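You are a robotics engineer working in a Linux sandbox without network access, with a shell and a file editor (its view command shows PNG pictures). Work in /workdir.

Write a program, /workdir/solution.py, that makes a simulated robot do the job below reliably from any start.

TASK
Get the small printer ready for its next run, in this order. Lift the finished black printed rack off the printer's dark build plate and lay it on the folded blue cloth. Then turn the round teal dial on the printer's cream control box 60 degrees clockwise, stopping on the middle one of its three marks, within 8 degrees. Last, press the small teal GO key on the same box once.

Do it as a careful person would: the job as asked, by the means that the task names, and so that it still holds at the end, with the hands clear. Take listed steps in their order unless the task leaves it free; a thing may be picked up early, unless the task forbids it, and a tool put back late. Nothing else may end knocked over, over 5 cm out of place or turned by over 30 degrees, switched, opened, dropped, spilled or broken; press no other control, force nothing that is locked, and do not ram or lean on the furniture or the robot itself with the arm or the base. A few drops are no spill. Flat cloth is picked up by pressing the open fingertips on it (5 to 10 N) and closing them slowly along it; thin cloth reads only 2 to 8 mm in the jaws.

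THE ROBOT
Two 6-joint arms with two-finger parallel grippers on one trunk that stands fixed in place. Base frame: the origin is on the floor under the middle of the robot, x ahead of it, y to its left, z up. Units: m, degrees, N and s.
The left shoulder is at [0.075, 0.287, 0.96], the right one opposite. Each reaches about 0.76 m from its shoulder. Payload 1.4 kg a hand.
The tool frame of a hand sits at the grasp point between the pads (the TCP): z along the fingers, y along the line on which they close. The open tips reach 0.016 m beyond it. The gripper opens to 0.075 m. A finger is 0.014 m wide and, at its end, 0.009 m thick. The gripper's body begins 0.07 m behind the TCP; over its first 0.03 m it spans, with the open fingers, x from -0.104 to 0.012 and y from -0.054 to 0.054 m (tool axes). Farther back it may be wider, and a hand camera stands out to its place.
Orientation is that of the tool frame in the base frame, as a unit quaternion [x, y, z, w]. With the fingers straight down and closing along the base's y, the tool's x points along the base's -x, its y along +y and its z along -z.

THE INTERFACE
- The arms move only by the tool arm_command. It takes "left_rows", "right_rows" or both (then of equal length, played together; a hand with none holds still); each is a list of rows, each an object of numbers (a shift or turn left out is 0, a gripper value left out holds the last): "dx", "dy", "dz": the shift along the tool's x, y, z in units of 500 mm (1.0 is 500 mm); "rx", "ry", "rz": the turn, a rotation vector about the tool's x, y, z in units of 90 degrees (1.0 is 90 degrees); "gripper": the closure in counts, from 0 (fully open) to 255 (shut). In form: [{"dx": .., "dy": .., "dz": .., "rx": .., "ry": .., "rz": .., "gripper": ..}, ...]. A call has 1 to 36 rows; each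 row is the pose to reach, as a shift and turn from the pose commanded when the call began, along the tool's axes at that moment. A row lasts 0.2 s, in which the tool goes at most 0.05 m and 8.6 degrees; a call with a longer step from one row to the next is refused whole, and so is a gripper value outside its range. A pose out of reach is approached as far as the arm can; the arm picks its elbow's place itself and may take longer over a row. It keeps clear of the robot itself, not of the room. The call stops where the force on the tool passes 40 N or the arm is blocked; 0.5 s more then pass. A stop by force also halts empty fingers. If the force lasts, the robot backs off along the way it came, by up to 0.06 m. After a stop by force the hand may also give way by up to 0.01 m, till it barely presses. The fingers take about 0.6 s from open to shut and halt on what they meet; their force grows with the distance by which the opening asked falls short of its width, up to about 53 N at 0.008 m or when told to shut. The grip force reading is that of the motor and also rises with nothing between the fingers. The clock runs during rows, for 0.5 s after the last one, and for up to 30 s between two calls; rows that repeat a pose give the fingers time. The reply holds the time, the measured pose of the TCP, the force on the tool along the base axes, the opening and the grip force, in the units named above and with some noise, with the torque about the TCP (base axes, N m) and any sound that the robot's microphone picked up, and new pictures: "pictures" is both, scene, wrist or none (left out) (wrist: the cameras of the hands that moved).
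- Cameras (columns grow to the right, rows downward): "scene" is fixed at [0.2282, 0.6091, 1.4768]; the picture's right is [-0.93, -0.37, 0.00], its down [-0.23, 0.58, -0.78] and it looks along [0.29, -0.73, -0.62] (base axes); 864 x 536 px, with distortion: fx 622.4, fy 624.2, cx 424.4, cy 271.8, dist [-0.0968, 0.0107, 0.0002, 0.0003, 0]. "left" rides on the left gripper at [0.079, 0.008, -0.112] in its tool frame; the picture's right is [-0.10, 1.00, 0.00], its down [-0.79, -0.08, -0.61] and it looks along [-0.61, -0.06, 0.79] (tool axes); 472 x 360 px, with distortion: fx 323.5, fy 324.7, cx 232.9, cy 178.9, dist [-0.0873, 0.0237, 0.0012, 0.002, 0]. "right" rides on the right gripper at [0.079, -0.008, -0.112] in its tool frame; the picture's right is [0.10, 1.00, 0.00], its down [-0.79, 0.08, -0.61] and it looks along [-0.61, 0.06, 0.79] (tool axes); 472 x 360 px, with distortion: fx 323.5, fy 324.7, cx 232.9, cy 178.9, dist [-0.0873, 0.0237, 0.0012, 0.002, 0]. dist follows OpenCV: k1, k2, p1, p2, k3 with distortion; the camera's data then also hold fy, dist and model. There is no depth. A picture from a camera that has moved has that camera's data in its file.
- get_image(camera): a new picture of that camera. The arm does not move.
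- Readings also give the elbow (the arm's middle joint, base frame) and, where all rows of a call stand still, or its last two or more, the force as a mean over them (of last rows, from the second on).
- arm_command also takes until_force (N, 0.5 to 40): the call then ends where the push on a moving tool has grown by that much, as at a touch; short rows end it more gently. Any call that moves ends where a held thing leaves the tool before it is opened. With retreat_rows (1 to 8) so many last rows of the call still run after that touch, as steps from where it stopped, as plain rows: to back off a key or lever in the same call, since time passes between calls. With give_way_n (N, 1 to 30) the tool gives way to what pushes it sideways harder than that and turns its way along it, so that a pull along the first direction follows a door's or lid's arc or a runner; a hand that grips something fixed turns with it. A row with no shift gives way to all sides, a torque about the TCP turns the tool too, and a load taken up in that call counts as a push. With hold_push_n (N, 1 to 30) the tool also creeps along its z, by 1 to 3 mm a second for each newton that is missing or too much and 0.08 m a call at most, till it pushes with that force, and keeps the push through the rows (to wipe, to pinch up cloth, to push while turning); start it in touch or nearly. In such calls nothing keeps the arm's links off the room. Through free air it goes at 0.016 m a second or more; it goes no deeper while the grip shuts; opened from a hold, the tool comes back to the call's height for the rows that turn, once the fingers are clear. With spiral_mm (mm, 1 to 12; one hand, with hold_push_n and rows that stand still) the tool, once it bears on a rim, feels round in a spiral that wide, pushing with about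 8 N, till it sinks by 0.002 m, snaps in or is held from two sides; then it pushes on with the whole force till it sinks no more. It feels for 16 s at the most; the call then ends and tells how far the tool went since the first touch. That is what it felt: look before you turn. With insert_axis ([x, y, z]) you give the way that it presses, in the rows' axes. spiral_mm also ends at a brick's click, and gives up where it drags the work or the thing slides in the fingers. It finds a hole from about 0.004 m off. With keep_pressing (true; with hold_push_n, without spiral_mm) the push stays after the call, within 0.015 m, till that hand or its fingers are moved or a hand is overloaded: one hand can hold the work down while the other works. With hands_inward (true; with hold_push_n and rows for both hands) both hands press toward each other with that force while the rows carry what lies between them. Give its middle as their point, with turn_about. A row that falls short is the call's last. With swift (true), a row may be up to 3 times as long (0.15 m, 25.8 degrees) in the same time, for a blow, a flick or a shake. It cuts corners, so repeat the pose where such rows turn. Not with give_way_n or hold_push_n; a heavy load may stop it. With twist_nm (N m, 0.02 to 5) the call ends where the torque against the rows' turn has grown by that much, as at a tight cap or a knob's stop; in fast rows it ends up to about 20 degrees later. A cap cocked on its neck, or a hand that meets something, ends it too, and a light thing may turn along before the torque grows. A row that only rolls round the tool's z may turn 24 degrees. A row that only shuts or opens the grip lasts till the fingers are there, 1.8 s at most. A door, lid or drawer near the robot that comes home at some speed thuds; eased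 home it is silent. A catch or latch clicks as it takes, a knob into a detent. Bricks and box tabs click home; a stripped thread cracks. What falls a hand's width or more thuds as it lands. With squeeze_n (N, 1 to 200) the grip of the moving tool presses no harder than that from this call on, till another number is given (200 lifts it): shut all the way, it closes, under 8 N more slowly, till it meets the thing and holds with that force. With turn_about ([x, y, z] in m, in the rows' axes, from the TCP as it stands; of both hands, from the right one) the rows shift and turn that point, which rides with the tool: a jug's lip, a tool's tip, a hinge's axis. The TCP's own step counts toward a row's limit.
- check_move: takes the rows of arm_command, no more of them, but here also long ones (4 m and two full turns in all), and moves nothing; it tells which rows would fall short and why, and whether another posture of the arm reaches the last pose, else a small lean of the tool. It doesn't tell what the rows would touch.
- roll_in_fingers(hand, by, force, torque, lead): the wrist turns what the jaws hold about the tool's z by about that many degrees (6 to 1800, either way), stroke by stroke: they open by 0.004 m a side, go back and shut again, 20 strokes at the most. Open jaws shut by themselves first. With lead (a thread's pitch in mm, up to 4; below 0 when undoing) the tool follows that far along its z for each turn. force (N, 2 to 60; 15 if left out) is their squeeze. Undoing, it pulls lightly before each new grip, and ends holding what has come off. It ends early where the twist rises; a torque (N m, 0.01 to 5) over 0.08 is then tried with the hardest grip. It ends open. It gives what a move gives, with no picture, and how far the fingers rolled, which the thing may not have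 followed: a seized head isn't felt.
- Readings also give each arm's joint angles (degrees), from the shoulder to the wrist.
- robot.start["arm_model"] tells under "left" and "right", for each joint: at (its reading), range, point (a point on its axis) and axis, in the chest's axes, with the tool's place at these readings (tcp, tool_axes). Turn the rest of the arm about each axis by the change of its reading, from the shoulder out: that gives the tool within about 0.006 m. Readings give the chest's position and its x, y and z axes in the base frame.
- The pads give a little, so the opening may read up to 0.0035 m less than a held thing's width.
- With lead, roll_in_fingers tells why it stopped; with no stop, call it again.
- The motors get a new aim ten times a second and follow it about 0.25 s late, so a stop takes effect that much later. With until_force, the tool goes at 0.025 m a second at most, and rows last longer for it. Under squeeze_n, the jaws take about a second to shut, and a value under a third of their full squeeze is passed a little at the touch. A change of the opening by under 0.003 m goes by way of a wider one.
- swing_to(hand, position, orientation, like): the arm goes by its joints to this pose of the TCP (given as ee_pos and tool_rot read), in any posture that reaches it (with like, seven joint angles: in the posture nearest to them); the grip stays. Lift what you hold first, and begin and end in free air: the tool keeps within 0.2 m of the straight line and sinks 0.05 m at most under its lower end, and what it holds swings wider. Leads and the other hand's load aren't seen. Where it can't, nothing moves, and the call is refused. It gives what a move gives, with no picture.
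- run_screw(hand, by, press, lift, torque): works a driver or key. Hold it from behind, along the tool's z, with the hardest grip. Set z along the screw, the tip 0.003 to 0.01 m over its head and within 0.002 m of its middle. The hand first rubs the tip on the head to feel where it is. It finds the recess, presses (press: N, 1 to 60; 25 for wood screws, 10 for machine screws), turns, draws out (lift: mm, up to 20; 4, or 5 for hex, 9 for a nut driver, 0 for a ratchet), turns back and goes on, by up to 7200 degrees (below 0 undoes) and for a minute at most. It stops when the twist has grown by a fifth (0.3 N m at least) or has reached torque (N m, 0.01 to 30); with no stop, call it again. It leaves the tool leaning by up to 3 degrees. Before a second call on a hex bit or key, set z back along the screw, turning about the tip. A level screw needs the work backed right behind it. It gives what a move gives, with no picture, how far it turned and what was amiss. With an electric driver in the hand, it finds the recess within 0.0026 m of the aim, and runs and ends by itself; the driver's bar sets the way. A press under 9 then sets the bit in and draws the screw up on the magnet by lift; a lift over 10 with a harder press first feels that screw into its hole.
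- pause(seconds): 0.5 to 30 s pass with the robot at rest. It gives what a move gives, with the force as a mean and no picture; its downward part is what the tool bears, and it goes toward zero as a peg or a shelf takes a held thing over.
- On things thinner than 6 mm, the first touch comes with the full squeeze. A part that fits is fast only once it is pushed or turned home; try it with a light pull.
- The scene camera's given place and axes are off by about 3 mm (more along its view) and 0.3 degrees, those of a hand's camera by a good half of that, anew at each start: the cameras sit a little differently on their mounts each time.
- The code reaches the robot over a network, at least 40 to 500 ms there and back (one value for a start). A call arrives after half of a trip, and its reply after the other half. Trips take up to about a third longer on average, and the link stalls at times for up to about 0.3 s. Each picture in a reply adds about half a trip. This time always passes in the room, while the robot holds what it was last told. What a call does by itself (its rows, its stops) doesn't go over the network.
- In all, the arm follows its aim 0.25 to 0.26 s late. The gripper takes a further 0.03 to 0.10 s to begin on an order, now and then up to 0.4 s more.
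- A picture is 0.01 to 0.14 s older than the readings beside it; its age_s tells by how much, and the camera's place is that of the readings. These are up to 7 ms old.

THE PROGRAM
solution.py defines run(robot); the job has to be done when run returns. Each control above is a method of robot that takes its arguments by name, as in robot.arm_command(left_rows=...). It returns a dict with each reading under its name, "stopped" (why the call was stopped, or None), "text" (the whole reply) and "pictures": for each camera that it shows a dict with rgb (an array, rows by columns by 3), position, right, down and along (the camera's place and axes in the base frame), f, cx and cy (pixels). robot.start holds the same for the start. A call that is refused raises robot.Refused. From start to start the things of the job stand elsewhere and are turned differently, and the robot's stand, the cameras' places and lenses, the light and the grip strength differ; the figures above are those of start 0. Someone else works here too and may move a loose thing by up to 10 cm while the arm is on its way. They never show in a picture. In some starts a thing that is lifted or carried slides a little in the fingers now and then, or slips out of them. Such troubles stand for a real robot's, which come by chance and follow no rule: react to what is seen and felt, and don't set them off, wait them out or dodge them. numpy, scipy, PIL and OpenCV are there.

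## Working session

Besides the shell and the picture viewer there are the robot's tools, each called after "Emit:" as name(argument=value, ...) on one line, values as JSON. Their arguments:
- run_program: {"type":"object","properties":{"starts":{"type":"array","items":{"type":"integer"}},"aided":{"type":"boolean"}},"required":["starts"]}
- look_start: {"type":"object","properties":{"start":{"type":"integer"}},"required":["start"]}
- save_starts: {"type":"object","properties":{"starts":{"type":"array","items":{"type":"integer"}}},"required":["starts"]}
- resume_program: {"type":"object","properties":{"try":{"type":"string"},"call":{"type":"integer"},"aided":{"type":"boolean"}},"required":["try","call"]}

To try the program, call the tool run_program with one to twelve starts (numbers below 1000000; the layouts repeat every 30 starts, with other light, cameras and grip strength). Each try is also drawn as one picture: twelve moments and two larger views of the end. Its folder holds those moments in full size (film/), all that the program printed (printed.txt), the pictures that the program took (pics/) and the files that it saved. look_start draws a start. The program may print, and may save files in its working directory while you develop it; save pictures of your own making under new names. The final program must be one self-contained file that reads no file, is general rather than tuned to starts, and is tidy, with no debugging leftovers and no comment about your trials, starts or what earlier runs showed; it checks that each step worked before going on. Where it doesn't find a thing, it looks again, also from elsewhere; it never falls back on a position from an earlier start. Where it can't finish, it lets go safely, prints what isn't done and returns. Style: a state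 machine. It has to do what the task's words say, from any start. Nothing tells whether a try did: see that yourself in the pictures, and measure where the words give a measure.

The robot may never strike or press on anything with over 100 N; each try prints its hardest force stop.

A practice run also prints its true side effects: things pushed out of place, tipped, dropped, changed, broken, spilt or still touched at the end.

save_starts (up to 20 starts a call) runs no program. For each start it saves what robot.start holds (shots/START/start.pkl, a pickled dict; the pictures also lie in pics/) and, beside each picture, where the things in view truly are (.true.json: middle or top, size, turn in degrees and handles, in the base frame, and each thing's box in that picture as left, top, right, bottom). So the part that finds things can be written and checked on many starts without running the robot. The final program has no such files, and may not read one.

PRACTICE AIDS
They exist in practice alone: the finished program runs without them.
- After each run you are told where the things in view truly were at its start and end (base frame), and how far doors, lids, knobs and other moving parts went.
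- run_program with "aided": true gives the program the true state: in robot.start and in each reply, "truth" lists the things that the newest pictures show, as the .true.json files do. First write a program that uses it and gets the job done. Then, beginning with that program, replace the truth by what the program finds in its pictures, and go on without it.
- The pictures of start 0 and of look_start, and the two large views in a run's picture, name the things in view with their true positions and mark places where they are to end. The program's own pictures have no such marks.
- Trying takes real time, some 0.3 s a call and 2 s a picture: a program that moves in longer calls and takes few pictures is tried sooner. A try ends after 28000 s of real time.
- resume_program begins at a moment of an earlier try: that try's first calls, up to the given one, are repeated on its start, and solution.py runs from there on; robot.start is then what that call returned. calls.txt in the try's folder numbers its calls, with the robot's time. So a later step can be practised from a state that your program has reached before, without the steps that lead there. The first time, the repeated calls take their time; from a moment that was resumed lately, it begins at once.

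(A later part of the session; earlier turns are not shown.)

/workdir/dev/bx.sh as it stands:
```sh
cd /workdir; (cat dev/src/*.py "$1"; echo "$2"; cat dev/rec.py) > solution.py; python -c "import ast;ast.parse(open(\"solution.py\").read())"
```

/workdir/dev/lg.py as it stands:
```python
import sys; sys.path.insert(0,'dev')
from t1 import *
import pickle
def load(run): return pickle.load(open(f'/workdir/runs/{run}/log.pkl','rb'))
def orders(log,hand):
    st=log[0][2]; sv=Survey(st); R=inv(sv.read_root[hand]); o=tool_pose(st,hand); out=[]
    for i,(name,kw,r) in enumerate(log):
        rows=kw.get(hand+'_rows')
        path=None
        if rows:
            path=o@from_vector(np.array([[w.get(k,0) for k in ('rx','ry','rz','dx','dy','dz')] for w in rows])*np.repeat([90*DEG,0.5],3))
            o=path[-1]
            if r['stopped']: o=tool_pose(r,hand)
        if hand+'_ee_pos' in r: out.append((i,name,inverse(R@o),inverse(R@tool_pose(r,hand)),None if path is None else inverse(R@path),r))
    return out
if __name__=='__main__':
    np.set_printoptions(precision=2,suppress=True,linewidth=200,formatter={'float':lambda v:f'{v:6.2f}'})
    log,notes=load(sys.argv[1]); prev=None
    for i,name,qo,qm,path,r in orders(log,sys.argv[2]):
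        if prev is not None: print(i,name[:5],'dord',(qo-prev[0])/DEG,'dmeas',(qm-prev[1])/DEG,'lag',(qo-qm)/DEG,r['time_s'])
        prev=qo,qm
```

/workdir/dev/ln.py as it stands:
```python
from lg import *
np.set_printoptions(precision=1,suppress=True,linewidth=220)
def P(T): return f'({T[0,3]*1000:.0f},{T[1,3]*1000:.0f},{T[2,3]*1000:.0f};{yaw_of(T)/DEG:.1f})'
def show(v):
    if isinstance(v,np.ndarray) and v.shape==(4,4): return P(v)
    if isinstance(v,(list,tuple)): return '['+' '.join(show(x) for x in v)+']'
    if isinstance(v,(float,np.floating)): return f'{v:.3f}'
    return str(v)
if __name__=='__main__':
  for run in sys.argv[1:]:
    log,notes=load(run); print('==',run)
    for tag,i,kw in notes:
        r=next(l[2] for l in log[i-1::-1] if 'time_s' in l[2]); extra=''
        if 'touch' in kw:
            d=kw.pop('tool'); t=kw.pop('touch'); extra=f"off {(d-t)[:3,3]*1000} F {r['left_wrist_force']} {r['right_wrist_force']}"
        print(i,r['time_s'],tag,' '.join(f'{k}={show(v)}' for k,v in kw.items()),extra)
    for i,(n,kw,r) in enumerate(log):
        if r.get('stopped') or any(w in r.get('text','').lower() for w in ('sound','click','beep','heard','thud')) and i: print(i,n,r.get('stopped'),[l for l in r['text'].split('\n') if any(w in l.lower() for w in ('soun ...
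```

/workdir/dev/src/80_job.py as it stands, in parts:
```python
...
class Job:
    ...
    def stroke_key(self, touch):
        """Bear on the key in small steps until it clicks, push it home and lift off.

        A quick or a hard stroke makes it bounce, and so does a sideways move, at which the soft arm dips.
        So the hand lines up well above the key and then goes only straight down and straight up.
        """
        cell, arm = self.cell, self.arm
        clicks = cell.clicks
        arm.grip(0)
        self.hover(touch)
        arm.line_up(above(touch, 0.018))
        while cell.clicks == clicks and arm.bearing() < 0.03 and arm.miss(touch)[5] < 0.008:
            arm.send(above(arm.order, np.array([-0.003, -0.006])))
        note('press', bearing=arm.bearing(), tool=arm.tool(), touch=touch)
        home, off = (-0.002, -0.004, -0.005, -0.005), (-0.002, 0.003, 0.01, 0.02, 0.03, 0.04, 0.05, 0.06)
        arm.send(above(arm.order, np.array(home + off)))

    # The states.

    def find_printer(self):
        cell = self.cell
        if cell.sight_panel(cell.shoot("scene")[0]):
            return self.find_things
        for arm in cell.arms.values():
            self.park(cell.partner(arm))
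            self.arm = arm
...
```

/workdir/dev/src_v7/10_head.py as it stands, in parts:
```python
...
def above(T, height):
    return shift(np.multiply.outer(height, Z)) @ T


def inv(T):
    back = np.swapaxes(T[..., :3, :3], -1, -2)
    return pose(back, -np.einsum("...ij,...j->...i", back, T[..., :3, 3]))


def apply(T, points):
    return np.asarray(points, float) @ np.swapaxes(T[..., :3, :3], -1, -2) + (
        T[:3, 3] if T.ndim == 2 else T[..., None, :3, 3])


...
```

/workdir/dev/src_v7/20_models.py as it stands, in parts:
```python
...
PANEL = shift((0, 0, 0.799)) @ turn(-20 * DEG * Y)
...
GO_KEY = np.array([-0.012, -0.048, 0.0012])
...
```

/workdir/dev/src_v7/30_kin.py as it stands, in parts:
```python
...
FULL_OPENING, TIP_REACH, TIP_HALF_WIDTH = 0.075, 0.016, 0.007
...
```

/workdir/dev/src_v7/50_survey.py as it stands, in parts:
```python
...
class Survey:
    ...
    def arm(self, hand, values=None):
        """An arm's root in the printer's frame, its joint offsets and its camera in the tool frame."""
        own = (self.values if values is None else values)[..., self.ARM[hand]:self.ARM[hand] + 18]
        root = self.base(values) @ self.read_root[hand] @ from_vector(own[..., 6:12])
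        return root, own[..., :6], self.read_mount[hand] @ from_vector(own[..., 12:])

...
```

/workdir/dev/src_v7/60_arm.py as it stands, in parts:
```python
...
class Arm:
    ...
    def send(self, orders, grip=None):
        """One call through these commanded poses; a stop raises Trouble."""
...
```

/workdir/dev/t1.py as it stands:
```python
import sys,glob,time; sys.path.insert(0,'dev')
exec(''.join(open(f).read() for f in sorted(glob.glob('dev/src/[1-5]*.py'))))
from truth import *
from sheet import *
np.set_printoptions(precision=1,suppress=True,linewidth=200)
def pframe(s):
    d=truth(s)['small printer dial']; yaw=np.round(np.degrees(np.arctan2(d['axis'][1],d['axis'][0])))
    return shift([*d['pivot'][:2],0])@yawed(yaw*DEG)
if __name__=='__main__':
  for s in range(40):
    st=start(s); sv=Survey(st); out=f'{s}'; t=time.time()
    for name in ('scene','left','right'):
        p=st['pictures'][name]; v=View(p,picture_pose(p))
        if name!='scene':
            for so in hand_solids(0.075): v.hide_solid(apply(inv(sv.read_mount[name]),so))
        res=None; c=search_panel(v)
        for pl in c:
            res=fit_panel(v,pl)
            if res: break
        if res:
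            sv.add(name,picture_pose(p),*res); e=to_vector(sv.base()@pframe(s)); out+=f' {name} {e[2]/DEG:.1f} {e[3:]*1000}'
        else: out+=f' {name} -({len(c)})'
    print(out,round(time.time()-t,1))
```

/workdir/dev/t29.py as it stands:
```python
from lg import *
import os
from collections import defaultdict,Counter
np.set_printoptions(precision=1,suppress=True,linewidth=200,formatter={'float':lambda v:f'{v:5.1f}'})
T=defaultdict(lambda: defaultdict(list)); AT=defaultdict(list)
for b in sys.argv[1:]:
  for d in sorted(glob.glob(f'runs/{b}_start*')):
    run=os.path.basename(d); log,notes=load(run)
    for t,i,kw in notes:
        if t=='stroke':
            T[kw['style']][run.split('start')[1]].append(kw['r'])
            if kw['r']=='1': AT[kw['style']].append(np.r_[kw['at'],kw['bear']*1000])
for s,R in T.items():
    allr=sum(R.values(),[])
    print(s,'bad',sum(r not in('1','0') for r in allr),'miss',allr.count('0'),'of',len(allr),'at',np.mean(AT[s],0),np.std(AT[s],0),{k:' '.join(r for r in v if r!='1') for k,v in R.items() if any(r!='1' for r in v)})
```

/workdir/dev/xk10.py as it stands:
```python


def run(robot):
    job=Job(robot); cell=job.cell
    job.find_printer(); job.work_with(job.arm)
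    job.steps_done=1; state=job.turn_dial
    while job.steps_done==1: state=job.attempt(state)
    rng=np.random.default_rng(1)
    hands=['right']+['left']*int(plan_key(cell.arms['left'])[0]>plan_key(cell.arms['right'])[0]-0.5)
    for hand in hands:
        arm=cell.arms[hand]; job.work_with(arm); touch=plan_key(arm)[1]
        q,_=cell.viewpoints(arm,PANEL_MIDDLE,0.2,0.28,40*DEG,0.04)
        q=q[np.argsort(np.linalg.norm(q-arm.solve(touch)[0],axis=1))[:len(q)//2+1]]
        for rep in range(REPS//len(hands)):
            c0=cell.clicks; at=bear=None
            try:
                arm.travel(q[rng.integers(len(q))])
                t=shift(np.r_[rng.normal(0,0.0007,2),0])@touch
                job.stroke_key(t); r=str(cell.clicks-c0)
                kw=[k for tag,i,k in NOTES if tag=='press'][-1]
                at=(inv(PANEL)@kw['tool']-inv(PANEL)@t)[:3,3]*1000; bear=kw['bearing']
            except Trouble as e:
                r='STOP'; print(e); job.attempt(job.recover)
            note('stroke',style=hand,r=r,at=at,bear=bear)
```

```bash
cd /workdir; cat > dev/t31.py <<'E'
from lg import *
import os
def slide(r):
    g=[t.get('now') for t in r.get('truth',[]) if t.get('name')=='go key']
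    return g[0]*1000 if g else np.nan
if __name__=='__main__':
  D=[]
  for d in sorted(glob.glob(f'runs/{sys.argv[1]}_start*')):
    run=os.path.basename(d); log,notes=load(run); R=[]
    for t,i,kw in notes:
        if t=='press':
            T=inv(PANEL)@kw['tool']; t0=inv(PANEL)@kw['touch']
            R.append(np.r_[(apply(T,(0,0,TIP_REACH))-GO_KEY)*1000,kw['bearing']*1000,slide(log[i-1][2]),slide(log[i-2][2])])
    R=np.array(R); D.append(R)
    print(run,'mean',np.nanmean(R,0).round(1),'std',np.nanstd(R,0).round(1),'min slide',np.nanmin(R[:,4]),'max unclicked',np.nanmax(R[:,5]),'<1.7:',np.mean(R[:,4]<1.7).round(2))
  D=np.vstack(D); D=D[~np.isnan(D[:,4])]
  for lo in range(-2,12,1):
    m=(D[:,0]>=lo)&(D[:,0]<lo+1)
    if m.any(): print(lo,m.sum(),np.percentile(D[m,4],[0,10,50,90]).round(1))
  for lo in range(8,22,1):
    m=(D[:,3]>=lo)&(D[:,3]<lo+1)
    if m.any(): print('bear',lo,m.sum(),np.percentile(D[m,4],[0,10,50,90]).round(1))
E
python dev/t31.py 057
```

```text
057_start109 mean [ 6.  -0.3  2.1 12.9  1.9  0.4] std [2.  3.1 0.3 0.9 0.2 0.3] min slide 1.3 max unclicked 0.9 <1.7: 0.1
057_start11 mean [ 4.1 -2.8  1.5 13.2  1.8  0.3] std [2.  3.2 0.5 1.9 0.3 0.4] min slide 1.2 max unclicked 1.2 <1.7: 0.27
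057_start118 mean [ 5.3  0.2  0.8 14.7  1.7  0.4] std [2.  2.6 0.5 2.8 0.3 0.5] min slide 1.2 max unclicked 1.2 <1.7: 0.37
057_start1295 mean [ 4.5 -0.8  1.9 14.9  1.9  0.3] std [1.3 1.  0.2 1.  0.2 0.2] min slide 1.5 max unclicked 1.0 <1.7: 0.12
057_start144 mean [ 4.2 -3.   1.1 14.6  1.8  0.4] std [1.9 3.1 0.5 1.9 0.3 0.4] min slide 1.2 max unclicked 1.1 <1.7: 0.32
057_start494 mean [ 4.5 -0.7 -0.6 14.8  1.8  0.5] std [1.2 0.9 0.5 2.2 0.3 0.4] min slide 1.2 max unclicked 1.2 <1.7: 0.28
057_start75 mean [ 5.8 -1.7  2.5 15.2  1.9  0.3] std [1.  1.  0.3 1.1 0.2 0.3] min slide 1.3 max unclicked 1.2 <1.7: 0.22
057_start97 mean [ 4.7 -0.9  0.8 11.5  1.8  0.3] std [1.6 1.1 0.4 2.5 0.3 0.5] min slide 1.2 max unclicked 1.2 <1.7: 0.32
0 1 [2. 2. 2. 2.]
1 21 [1.3 1.4 1.8 2. ]
2 57 [1.2 1.4 2.  2. ]
3 82 [1.2 1.5 2.  2. ]
4 101 [1.2 1.3 2.  2. ]
5 99 [1.2 1.4 2.  2. ]
6 58 [1.3 1.4 1.9 2. ]
7 37 [1.3 1.7 2.  2. ]
8 15 [1.3 1.4 1.8 2. ]
9 8 [1.7 1.8 2.  2. ]
10 1 [2. 2. 2. 2.]
bear 8 8 [1.4 1.4 1.6 1.8]
bear 9 7 [1.3 1.3 1.7 1.9]
bear 10 14 [1.2 1.2 1.4 2. ]
bear 11 53 [1.2 1.3 1.6 2. ]
bear 12 76 [1.2 1.3 1.9 2. ]
bear 13 75 [1.3 1.5 2.  2. ]
bear 14 90 [1.2 1.5 2.  2. ]
bear 15 63 [1.5 1.6 2.  2. ]
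bear 16 47 [1.2 2.  2.  2. ]
bear 17 27 [2. 2. 2. 2.]
bear 18 9 [2. 2. 2. 2.]
bear 19 6 [2. 2. 2. 2.]
bear 20 1 [2. 2. 2. 2.]
```

```bash
cd /workdir; python - <<'E'
p='dev/src/80_job.py'
s=open(p).read()
old=s[s.index("        home, off = ("):s.index("    # The states.")]
new='''        for heights in ((-0.002, -0.005), (0.003, 0.01, 0.02, 0.03, 0.04, 0.05, 0.06)):
            arm.send(above(arm.order, np.array(heights)))

'''
open(p,'w').write(s.replace(old,new))
E
sh dev/bx.sh dev/xk10.py "REPS=60"
```

```text
(no output)
```

Emit:
run_program(starts=[494,109,1608,1768,1640,97], aided=true)

```text
start 494: the program ran to its end; ended at 1271 s after 899 calls; force stops 0; side effects: none; picture: runs/059_start494/film.png
truly, at the start (base frame, m): printed tool rack middle [0.755, -0.063, 0.86], turned 45.0 degrees; folded cleaning cloth middle [0.393, 0.194, 0.77], turned 10.0 degrees; small printer dial middle [0.57, 0.017, 0.803], turned to 0.0 degrees (shut 0.0, open 120.0); go key middle [0.597, -0.023, 0.794], slid to -0.0 (shut 0.0, open 0.002); usb stick middle [0.403, 0.424, 0.764], turned -25.0 degrees
truly, at the end (base frame, m): printed tool rack middle [0.755, -0.063, 0.86], turned 45.0 degrees; folded cleaning cloth middle [0.393, 0.194, 0.77], turned 10.0 degrees; small printer dial middle [0.57, 0.017, 0.803], turned to 60.0 degrees (shut 0.0, open 120.0); go key middle [0.597, -0.023, 0.794], slid to -0.0 (shut 0.0, open 0.002); small printer type key middle [0.62, -0.004, 0.805], slid to -0.0 (shut 0.0, open 0.002); small printer bed middle [0.787, -0.071, 0.837], slid to 0.0 (shut 0.0, open 0.17); slate build plate middle [0.791, -0.073, 0.849], turned -45.0 degrees; small printer power switch middle [0.735, 0.187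, 0.85], turned to 12.0 degrees (shut -12.0, open 12.0); small printer head middle [0.788, 0.073, 0.984], slid to 0.0 (shut -0.015, open 0.21); small printer beam middle [0.832, 0.057, 0.986], slid to 0.0 (shut -0.08, open 0.08); printed enclosure middle [0.385, 0.555, 0.771], turned -45.0 degrees; usb stick middle [0.403, 0.424, 0.764], turned -25.0 degrees; brass nozzle middle [0.454, 0.475, 0.769], turned -45.0 degrees; small printer feed tube middle [0.691, 0.157, 1.117]; nozzle dish middle [0.463, 0.484, 0.767], turned 45.0 degrees; brass nozzle middle [0.471, 0.492, 0.769], turned -45.0 degrees
truly, parts that move: small printer dial turns from 0 (shut) to 120 (open) degrees: 0 at the start, 0 to 60.1 on the way, 60 at the end; go key slides from 0 (shut) to 2 (open) mm: -0 at the start, -0 to 2 on the way, -0 at the end; dryer lid turns from 0 (shut) to 95 (open) degrees: -0 at the start, -0 to -0 on the way, -0 at the end; small printer spool turntable turns from 0 (shut) to 360 (open) degrees: -0 at the start, -0 to -0 on the way, -0 at the end; small printer type key slides from 0 (shut) to 2 (open) mm: -0 at the start, -0 to -0 on the way, -0 at the end; small printer head slides from -15 (shut) to 210 (open) mm: 0 at the start, 0 to 0 on the way, 0 at the end; small printer power switch turns from -12 (shut) to 12 (open) degrees: 12 at the start, 12 to 12 on the way, 12 at the end; small printer bed slides from 0 (shut) to 170 (open) mm: 0 at the start, 0 to 0 on the way, 0 at the end

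start 109: the program ran to its end; ended at 1222 s after 847 calls; force stops 0; side effects: none; picture: runs/059_start109/film.png
truly, at the start (base frame, m): printed tool rack middle [0.573, -0.253, 0.86], turned 174.0 degrees; folded cleaning cloth middle [0.493, 0.288, 0.77], turned 125.0 degrees; small printer dial middle [0.515, 0.059, 0.803], turned to 0.0 degrees (shut 0.0, open 120.0); go key middle [0.506, 0.011, 0.794], slid to -0.0 (shut 0.0, open 0.002); small printer type key middle [0.536, 0.009, 0.805], slid to -0.0 (shut 0.0, open 0.002); small printer feed tube middle [0.7, 0.073, 1.117]; large printer cord middle [0.59, -0.389, 0.717]
truly, at the end (base frame, m): printed tool rack middle [0.573, -0.253, 0.86], turned 174.0 degrees; folded cleaning cloth middle [0.493, 0.288, 0.77], turned 125.0 degrees; small printer dial middle [0.515, 0.059, 0.803], turned to 59.6 degrees (shut 0.0, open 120.0); go key middle [0.506, 0.011, 0.794], slid to -0.0 (shut 0.0, open 0.002); small printer type key middle [0.536, 0.009, 0.805], slid to -0.0 (shut 0.0, open 0.002); small printer bed middle [0.607, -0.157, 0.837], slid to 0.0 (shut 0.0, open 0.17); slate build plate middle [0.608, -0.161, 0.849], turned -90.0 degrees; small printer power switch middle [0.752, 0.062, 0.85], turned to 12.0 degrees (shut -12.0, open 12.0); small printer head middle [0.708, -0.056, 0.984], slid to 0.0 (shut -0.015, open 0.21); small printer beam middle [0.728, -0.098, 0.986], slid to 0.0 (shut -0.08, open 0.08); small printer feed tube middle [0.7, 0.073, 1.117]; crimson pla spool middle [0.785, 0.3, 0.81], turned -70.0 degrees; small printer head cable middle [0.739, 0.004, 1.186]; large printer cord middle [0.59, -0.389, 0.717]
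truly, parts that move: small printer dial turns from 0 (shut) to 120 (open) degrees: 0 at the start, 0 to 59.6 on the way, 59.6 at the end; go key slides from 0 (shut) to 2 (open) mm: -0 at the start, -0 to 2 on the way, -0 at the end; small printer type key slides from 0 (shut) to 2 (open) mm: -0 at the start, -0 to -0 on the way, -0 at the end; small printer bed slides from 0 (shut) to 170 (open) mm: 0 at the start, 0 to 0 on the way, 0 at the end; small printer head slides from -15 (shut) to 210 (open) mm: 0 at the start, 0 to 0 on the way, 0 at the end; small printer power switch turns from -12 (shut) to 12 (open) degrees: 12 at the start, 12 to 12 on the way, 12 at the end; small printer beam slides from -80 (shut) to 80 (open) mm: 0 at the start, 0 to 0 on the way, 0 at the end; small printer spool turntable turns from 0 (shut) to 360 (open) degrees: -0 at the start, -0 to -0 on the way, -0 at the end

start 1608: the program ran to its end; ended at 1244 s after 829 calls; force stops 0; side effects: none; picture: runs/059_start1608/film.png
truly, at the start (base frame, m): printed tool rack middle [0.719, -0.099, 0.86], turned 45.0 degrees; folded cleaning cloth middle [0.401, 0.069, 0.77], turned -145.0 degrees; small printer dial middle [0.535, -0.018, 0.803], turned to 0.0 degrees (shut 0.0, open 120.0); go key middle [0.562, -0.059, 0.794], slid to -0.0 (shut 0.0, open 0.002); small printer feed tube middle [0.655, 0.122, 1.117]; usb stick middle [0.368, 0.389, 0.764], turned -25.0 degrees; small printer type key middle [0.585, -0.039, 0.805], slid to -0.0 (shut 0.0, open 0.002); crimson pla spool middle [0.555, 0.343, 0.81], turned -25.0 degrees
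truly, at the end (base frame, m): printed tool rack middle [0.719, -0.099, 0.86], turned 45.0 degrees; folded cleaning cloth middle [0.401, 0.069, 0.77], turned -145.0 degrees; small printer dial middle [0.535, -0.018, 0.803], turned to 59.1 degrees (shut 0.0, open 120.0); go key middle [0.562, -0.059, 0.794], slid to -0.0 (shut 0.0, open 0.002); small printer type key middle [0.585, -0.039, 0.805], slid to -0.0 (shut 0.0, open 0.002); small printer bed middle [0.752, -0.106, 0.837], slid to 0.0 (shut 0.0, open 0.17); slate build plate middle [0.756, -0.108, 0.849], turned -45.0 degrees; art brush middle [0.211, 0.536, 0.765], turned -43.0 degrees; small printer head middle [0.752, 0.037, 0.984], slid to 0.0 (shut -0.015, open 0.21); marker pen middle [0.216, 0.569, 0.769], turned -48.0 degrees; printed enclosure middle [0.35, 0.52, 0.771], turned -45.0 degrees; printed plaque middle [0.267, 0.599, 0.767], turned -45.0 degrees; usb stick middle [0.368, 0.389, 0.764], turned -25.0 degrees; small printer beam middle [0.797, 0.021, 0.986], slid to 0.0 (shut -0.08, open 0.08); dryer dial middle [0.369, 0.598, 0.784], turned to 0.0 degrees (shut 0.0, open 120.0); dryer start key middle [0.33, 0.648, 0.786], slid to -0.0 (shut 0.0, open 0.002)
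truly, parts that move: small printer dial turns from 0 (shut) to 120 (open) degrees: 0 at the start, 0 to 59.1 on the way, 59.1 at the end; go key slides from 0 (shut) to 2 (open) mm: -0 at the start, -0 to 2 on the way, -0 at the end; small printer type key slides from 0 (shut) to 2 (open) mm: -0 at the start, -0 to -0 on the way, -0 at the end; dryer dial turns from 0 (shut) to 120 (open) degrees: 0 at the start, 0 to 0 on the way, 0 at the end; dryer start key slides from 0 (shut) to 2 (open) mm: -0 at the start, -0 to -0 on the way, -0 at the end; dryer lid turns from 0 (shut) to 95 (open) degrees: -0 at the start, -0 to -0 on the way, -0 at the end; small printer head slides from -15 (shut) to 210 (open) mm: 0 at the start, 0 to 0 on the way, 0 at the end; small printer bed slides from 0 (shut) to 170 (open) mm: 0 at the start, 0 to 0 on the way, 0 at the end

start 1768: the program ran to its end; ended at 1279 s after 918 calls; force stops 0; side effects: none; picture: runs/059_start1768/film.png
truly, at the start (base frame, m): printed tool rack middle [0.675, -0.197, 0.86], turned 4.0 degrees; folded cleaning cloth middle [0.552, 0.284, 0.77], turned -110.0 degrees; small printer dial middle [0.565, 0.109, 0.803], turned to 0.0 degrees (shut 0.0, open 120.0); go key middle [0.556, 0.061, 0.794], slid to -0.0 (shut 0.0, open 0.002); small printer type key middle [0.586, 0.059, 0.805], slid to -0.0 (shut 0.0, open 0.002)
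truly, at the end (base frame, m): printed tool rack middle [0.675, -0.197, 0.86], turned 4.0 degrees; folded cleaning cloth middle [0.552, 0.284, 0.77], turned -110.0 degrees; small printer dial middle [0.565, 0.109, 0.803], turned to 60.5 degrees (shut 0.0, open 120.0); go key middle [0.556, 0.061, 0.794], slid to -0.0 (shut 0.0, open 0.002); small printer type key middle [0.586, 0.059, 0.805], slid to -0.0 (shut 0.0, open 0.002); small printer bed middle [0.657, -0.107, 0.837], slid to 0.0 (shut 0.0, open 0.17); slate build plate middle [0.658, -0.111, 0.849], turned -90.0 degrees; small printer power switch middle [0.802, 0.112, 0.85], turned to 12.0 degrees (shut -12.0, open 12.0); small printer head middle [0.758, -0.006, 0.984], slid to 0.0 (shut -0.015, open 0.21); small printer beam middle [0.778, -0.048, 0.986], slid to 0.0 (shut -0.08, open 0.08); small printer feed tube middle [0.75, 0.123, 1.117]; crimson pla spool middle [0.835, 0.35, 0.81], turned -70.0 degrees; small printer head cable middle [0.789, 0.054, 1.186]; large printer cord middle [0.64, -0.339, 0.717]
truly, parts that move: small printer dial turns from 0 (shut) to 120 (open) degrees: 0 at the start, 0 to 60.5 on the way, 60.5 at the end; go key slides from 0 (shut) to 2 (open) mm: -0 at the start, -0 to 2 on the way, -0 at the end; small printer type key slides from 0 (shut) to 2 (open) mm: -0 at the start, -0 to -0 on the way, -0 at the end; small printer bed slides from 0 (shut) to 170 (open) mm: 0 at the start, 0 to 0 on the way, 0 at the end; small printer head slides from -15 (shut) to 210 (open) mm: 0 at the start, 0 to 0 on the way, 0 at the end; small printer beam slides from -80 (shut) to 80 (open) mm: 0 at the start, 0 to 0 on the way, 0 at the end; small printer power switch turns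 from -12 (shut) to 12 (open) degrees: 12 at the start, 12 to 12 on the way, 12 at the end

start 1640: the program ran to its end; ended at 1286 s after 935 calls; force stops 0; side effects: none; picture: runs/059_start1640/film.png
truly, at the start (base frame, m): printed tool rack middle [0.719, -0.028, 0.86], turned 45.0 degrees; folded cleaning cloth middle [0.406, 0.168, 0.77], turned 145.0 degrees; small printer dial middle [0.535, 0.053, 0.803], turned to 0.0 degrees (shut 0.0, open 120.0); go key middle [0.562, 0.012, 0.794], slid to -0.0 (shut 0.0, open 0.002); small printer feed tube middle [0.655, 0.193, 1.117]; small printer type key middle [0.585, 0.032, 0.805], slid to -0.0 (shut 0.0, open 0.002); usb stick middle [0.368, 0.46, 0.764], turned -25.0 degrees; crimson pla spool middle [0.555, 0.414, 0.81], turned -25.0 degrees; small printer power switch middle [0.7, 0.222, 0.85], turned to 12.0 degrees (shut -12.0, open 12.0)
truly, at the end (base frame, m): printed tool rack middle [0.719, -0.028, 0.86], turned 45.0 degrees; folded cleaning cloth middle [0.406, 0.168, 0.77], turned 145.0 degrees; small printer dial middle [0.535, 0.053, 0.803], turned to 59.1 degrees (shut 0.0, open 120.0); go key middle [0.562, 0.012, 0.794], slid to -0.0 (shut 0.0, open 0.002); small printer type key middle [0.585, 0.032, 0.805], slid to -0.0 (shut 0.0, open 0.002); small printer bed middle [0.752, -0.035, 0.837], slid to 0.0 (shut 0.0, open 0.17); slate build plate middle [0.756, -0.037, 0.849], turned -45.0 degrees; small printer power switch middle [0.7, 0.222, 0.85], turned to 12.0 degrees (shut -12.0, open 12.0); small printer head middle [0.752, 0.108, 0.984], slid to 0.0 (shut -0.015, open 0.21); small printer beam middle [0.797, 0.092, 0.986], slid to 0.0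 (shut -0.08, open 0.08); small printer feed tube middle [0.655, 0.193, 1.117]; crimson pla spool middle [0.555, 0.414, 0.81], turned -25.0 degrees; large printer cord middle [0.904, -0.211, 0.717]; small printer head cable middle [0.732, 0.172, 1.186]
truly, parts that move: small printer dial turns from 0 (shut) to 120 (open) degrees: 0 at the start, 0 to 59.1 on the way, 59.1 at the end; go key slides from 0 (shut) to 2 (open) mm: -0 at the start, -0 to 2 on the way, -0 at the end; small printer type key slides from 0 (shut) to 2 (open) mm: -0 at the start, -0 to -0 on the way, -0 at the end; small printer power switch turns from -12 (shut) to 12 (open) degrees: 12 at the start, 12 to 12 on the way, 12 at the end; small printer bed slides from 0 (shut) to 170 (open) mm: 0 at the start, 0 to 0 on the way, 0 at the end; small printer head slides from -15 (shut) to 210 (open) mm: 0 at the start, 0 to 0 on the way, 0 at the end; small printer beam slides from -80 (shut) to 80 (open) mm: 0 at the start, 0 to 0 on the way, 0 at the end

start 97: the program ran to its end; ended at 1312 s after 848 calls; force stops 0; side effects: none; picture: runs/059_start97/film.png
truly, at the start (base frame, m): printed tool rack middle [0.755, -0.063, 0.86], turned 45.0 degrees; folded cleaning cloth middle [0.442, 0.098, 0.77], turned 132.0 degrees; small printer dial middle [0.57, 0.017, 0.803], turned to 0.0 degrees (shut 0.0, open 120.0); go key middle [0.597, -0.023, 0.794], slid to -0.0 (shut 0.0, open 0.002); small printer type key middle [0.62, -0.003, 0.805], slid to -0.0 (shut 0.0, open 0.002); usb stick middle [0.403, 0.424, 0.764], turned -25.0 degrees
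truly, at the end (base frame, m): printed tool rack middle [0.755, -0.063, 0.86], turned 45.0 degrees; folded cleaning cloth middle [0.442, 0.098, 0.77], turned 132.0 degrees; small printer dial middle [0.57, 0.017, 0.803], turned to 58.2 degrees (shut 0.0, open 120.0); go key middle [0.597, -0.023, 0.794], slid to -0.0 (shut 0.0, open 0.002); small printer type key middle [0.62, -0.003, 0.805], slid to -0.0 (shut 0.0, open 0.002); small printer bed middle [0.787, -0.07, 0.837], slid to 0.0 (shut 0.0, open 0.17); slate build plate middle [0.791, -0.073, 0.849], turned -45.0 degrees; small printer head middle [0.788, 0.073, 0.984], slid to 0.0 (shut -0.015, open 0.21); art brush middle [0.246, 0.571, 0.765], turned -43.0 degrees; marker pen middle [0.251, 0.605, 0.769], turned -48.0 degrees; small printer beam middle [0.832, 0.057, 0.986], slid to 0.0 (shut -0.08, open 0.08); printed enclosure middle [0.385, 0.555, 0.771], turned -45.0 degrees; usb stick middle [0.403, 0.424, 0.764], turned -25.0 degrees; printed plaque middle [0.302, 0.634, 0.767], turned -45.0 degrees; brass nozzle middle [0.454, 0.475, 0.769], turned -45.0 degrees; filler tin lid middle [0.164, 0.681, 0.762], turned -20.0 degrees
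truly, parts that move: small printer dial turns from 0 (shut) to 120 (open) degrees: 0 at the start, 0 to 58.2 on the way, 58.2 at the end; go key slides from 0 (shut) to 2 (open) mm: -0 at the start, -0 to 2 on the way, -0 at the end; small printer type key slides from 0 (shut) to 2 (open) mm: -0 at the start, -0 to -0 on the way, -0 at the end; dryer dial turns from 0 (shut) to 120 (open) degrees: 0 at the start, 0 to 0 on the way, 0 at the end; dryer start key slides from 0 (shut) to 2 (open) mm: -0 at the start, -0 to -0 on the way, -0 at the end; bench scale tare button slides from 0 (shut) to 2 (open) mm: -0 at the start, -0 to -0 on the way, -0 at the end; small printer bed slides from 0 (shut) to 170 (open) mm: 0 at the start, 0 to 0 on the way, 0 at the end; small printer head slides from -15 (shut) to 210 (open) mm: 0 at the start, 0 to 0 on the way, 0 at the end
```

```bash
cd /workdir; cp dev/final_056.py solution.py; python dev/t29.py 059; python - <<'E'
import sys; sys.path.insert(0,'dev')
from t31 import *
for d in sorted(glob.glob('runs/059_start*')):
    run=os.path.basename(d); log,notes=load(run)
    R=np.array([(slide(log[i-1][2]),slide(log[i][2])) for t,i,kw in notes if t=='press'])
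    print(run,'at click',np.nanpercentile(R[:,0],[0,10,50]).round(1),'after push',np.nanpercentile(R[:,1],[0,5,10,50]).round(1))
E
```

```text
right bad 0 miss 0 of 270 at [  3.2  -0.3   0.3  12.3] [  1.6   1.1   0.8   2.8] {}
left bad 0 miss 0 of 90 at [  3.4  -2.2   0.5  13.6] [  2.2   1.5   1.1   2.8] {}
059_start109 at click [1.4 1.8 2. ] after push [2. 2. 2. 2.]
059_start1608 at click [1.2 1.4 1.8] after push [2. 2. 2. 2.]
059_start1640 at click [1.3 1.4 1.8] after push [2. 2. 2. 2.]
059_start1768 at click [1.2 1.3 1.8] after push [2. 2. 2. 2.]
059_start494 at click [1.2 1.2 1.9] after push [2. 2. 2. 2.]
059_start97 at click [1.3 1.3 1.8] after push [2. 2. 2. 2.]
```

```bash
cd /workdir; python - <<'E'
p='dev/src/80_job.py'
s=open(p).read()
old=s[s.index("        for heights in ((-0.002"):s.index("    # The states.")]
new='''        arm.send(above(arm.order, np.array([-0.002, -0.005])))
        arm.send(above(arm.order, np.array([0.003, 0.01, 0.02, 0.03, 0.04, 0.05, 0.06])))

'''
open(p,'w').write(s.replace(old,new))
E
sh dev/final.sh; diff solution.py dev/final_056.py; awk 'length>120{print FILENAME": "FNR}' solution.py; python dev/ln.py 058_start1546 | cut -c1-260 | grep -v panel
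```

```text
1505c1505
<         """Bear on the key in small steps until it clicks, push it home and lift off.
---
>         """Bear on the key in small steps until it clicks.
1517d1516
<         arm.send(above(arm.order, np.array([-0.002, -0.005])))
== 058_start1546
19 31.1 cloth cloth=(-16,272,780;45.0) match=0.061 
22 34.9 cloth cloth=(-24,282,780;45.0) match=0.594 
26 44.4 cloth cloth=(-18,282,780;45.0) match=0.916 
28 46.1 racks fits=[[(6,-197,850;95.3) 0.659] [(32,-197,850;-85.3) 0.351]] 
31 51.6 racks fits=[[(6,-199,850;95.3) 0.642] [(6,-199,850;95.1) 0.642]] 
35 63.6 racks fits=[[(6,-198,850;95.1) 0.630] [(6,-198,850;95.2) 0.629]] 
35 63.6 options scores=[0.618] 
44 85.3 racks fits=[[(6,-196,850;96.0) 0.635] [(6,-197,850;95.9) 0.635]] 
44 85.3 hover rack=(6,-198,850;95.1) seen=(6,-196,850;96.0) fit=0.635 own=0.335 
47 90.8 down height=-0.003 
48 92.1 shut opening=0.064 grip=(71,3,14;16.0) off [ 2.4 -1.5 -0.7] F [1.2, 0.9, 0.6] [-2.8, -2.9, 1.3]
55 106.0 overcloth here=0.649 best=(-22,278,780;45.0) there=0.670 opening=0.064 
60 113.2 down height=0.002 opening=0.064 
67 124.8 laid fit=0.839 rack=(-11,267,780;173.8) cloth=(-20,278,780;45.0) 
70 130.3 pointer angle=1.051 
78 145.5 down height=-0.002 
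79 146.8 shut opening=0.033 off [ 2.3  1.6 -2.6] F [0.9, -0.5, 0.6] [0.8, 0.7, 2.7]
87 160.8 pointer angle=-0.007 
103 185.9 press bearing=0.016 off [ 3.3  0.3 -0.5] F [-0.3, 0.0, -0.1] [-1.7, -0.5, 3.6]
108 195.8 display same=0.281 clicks=1 
79 arm_command None ['heard: click']
102 arm_command None ['heard: click']
```

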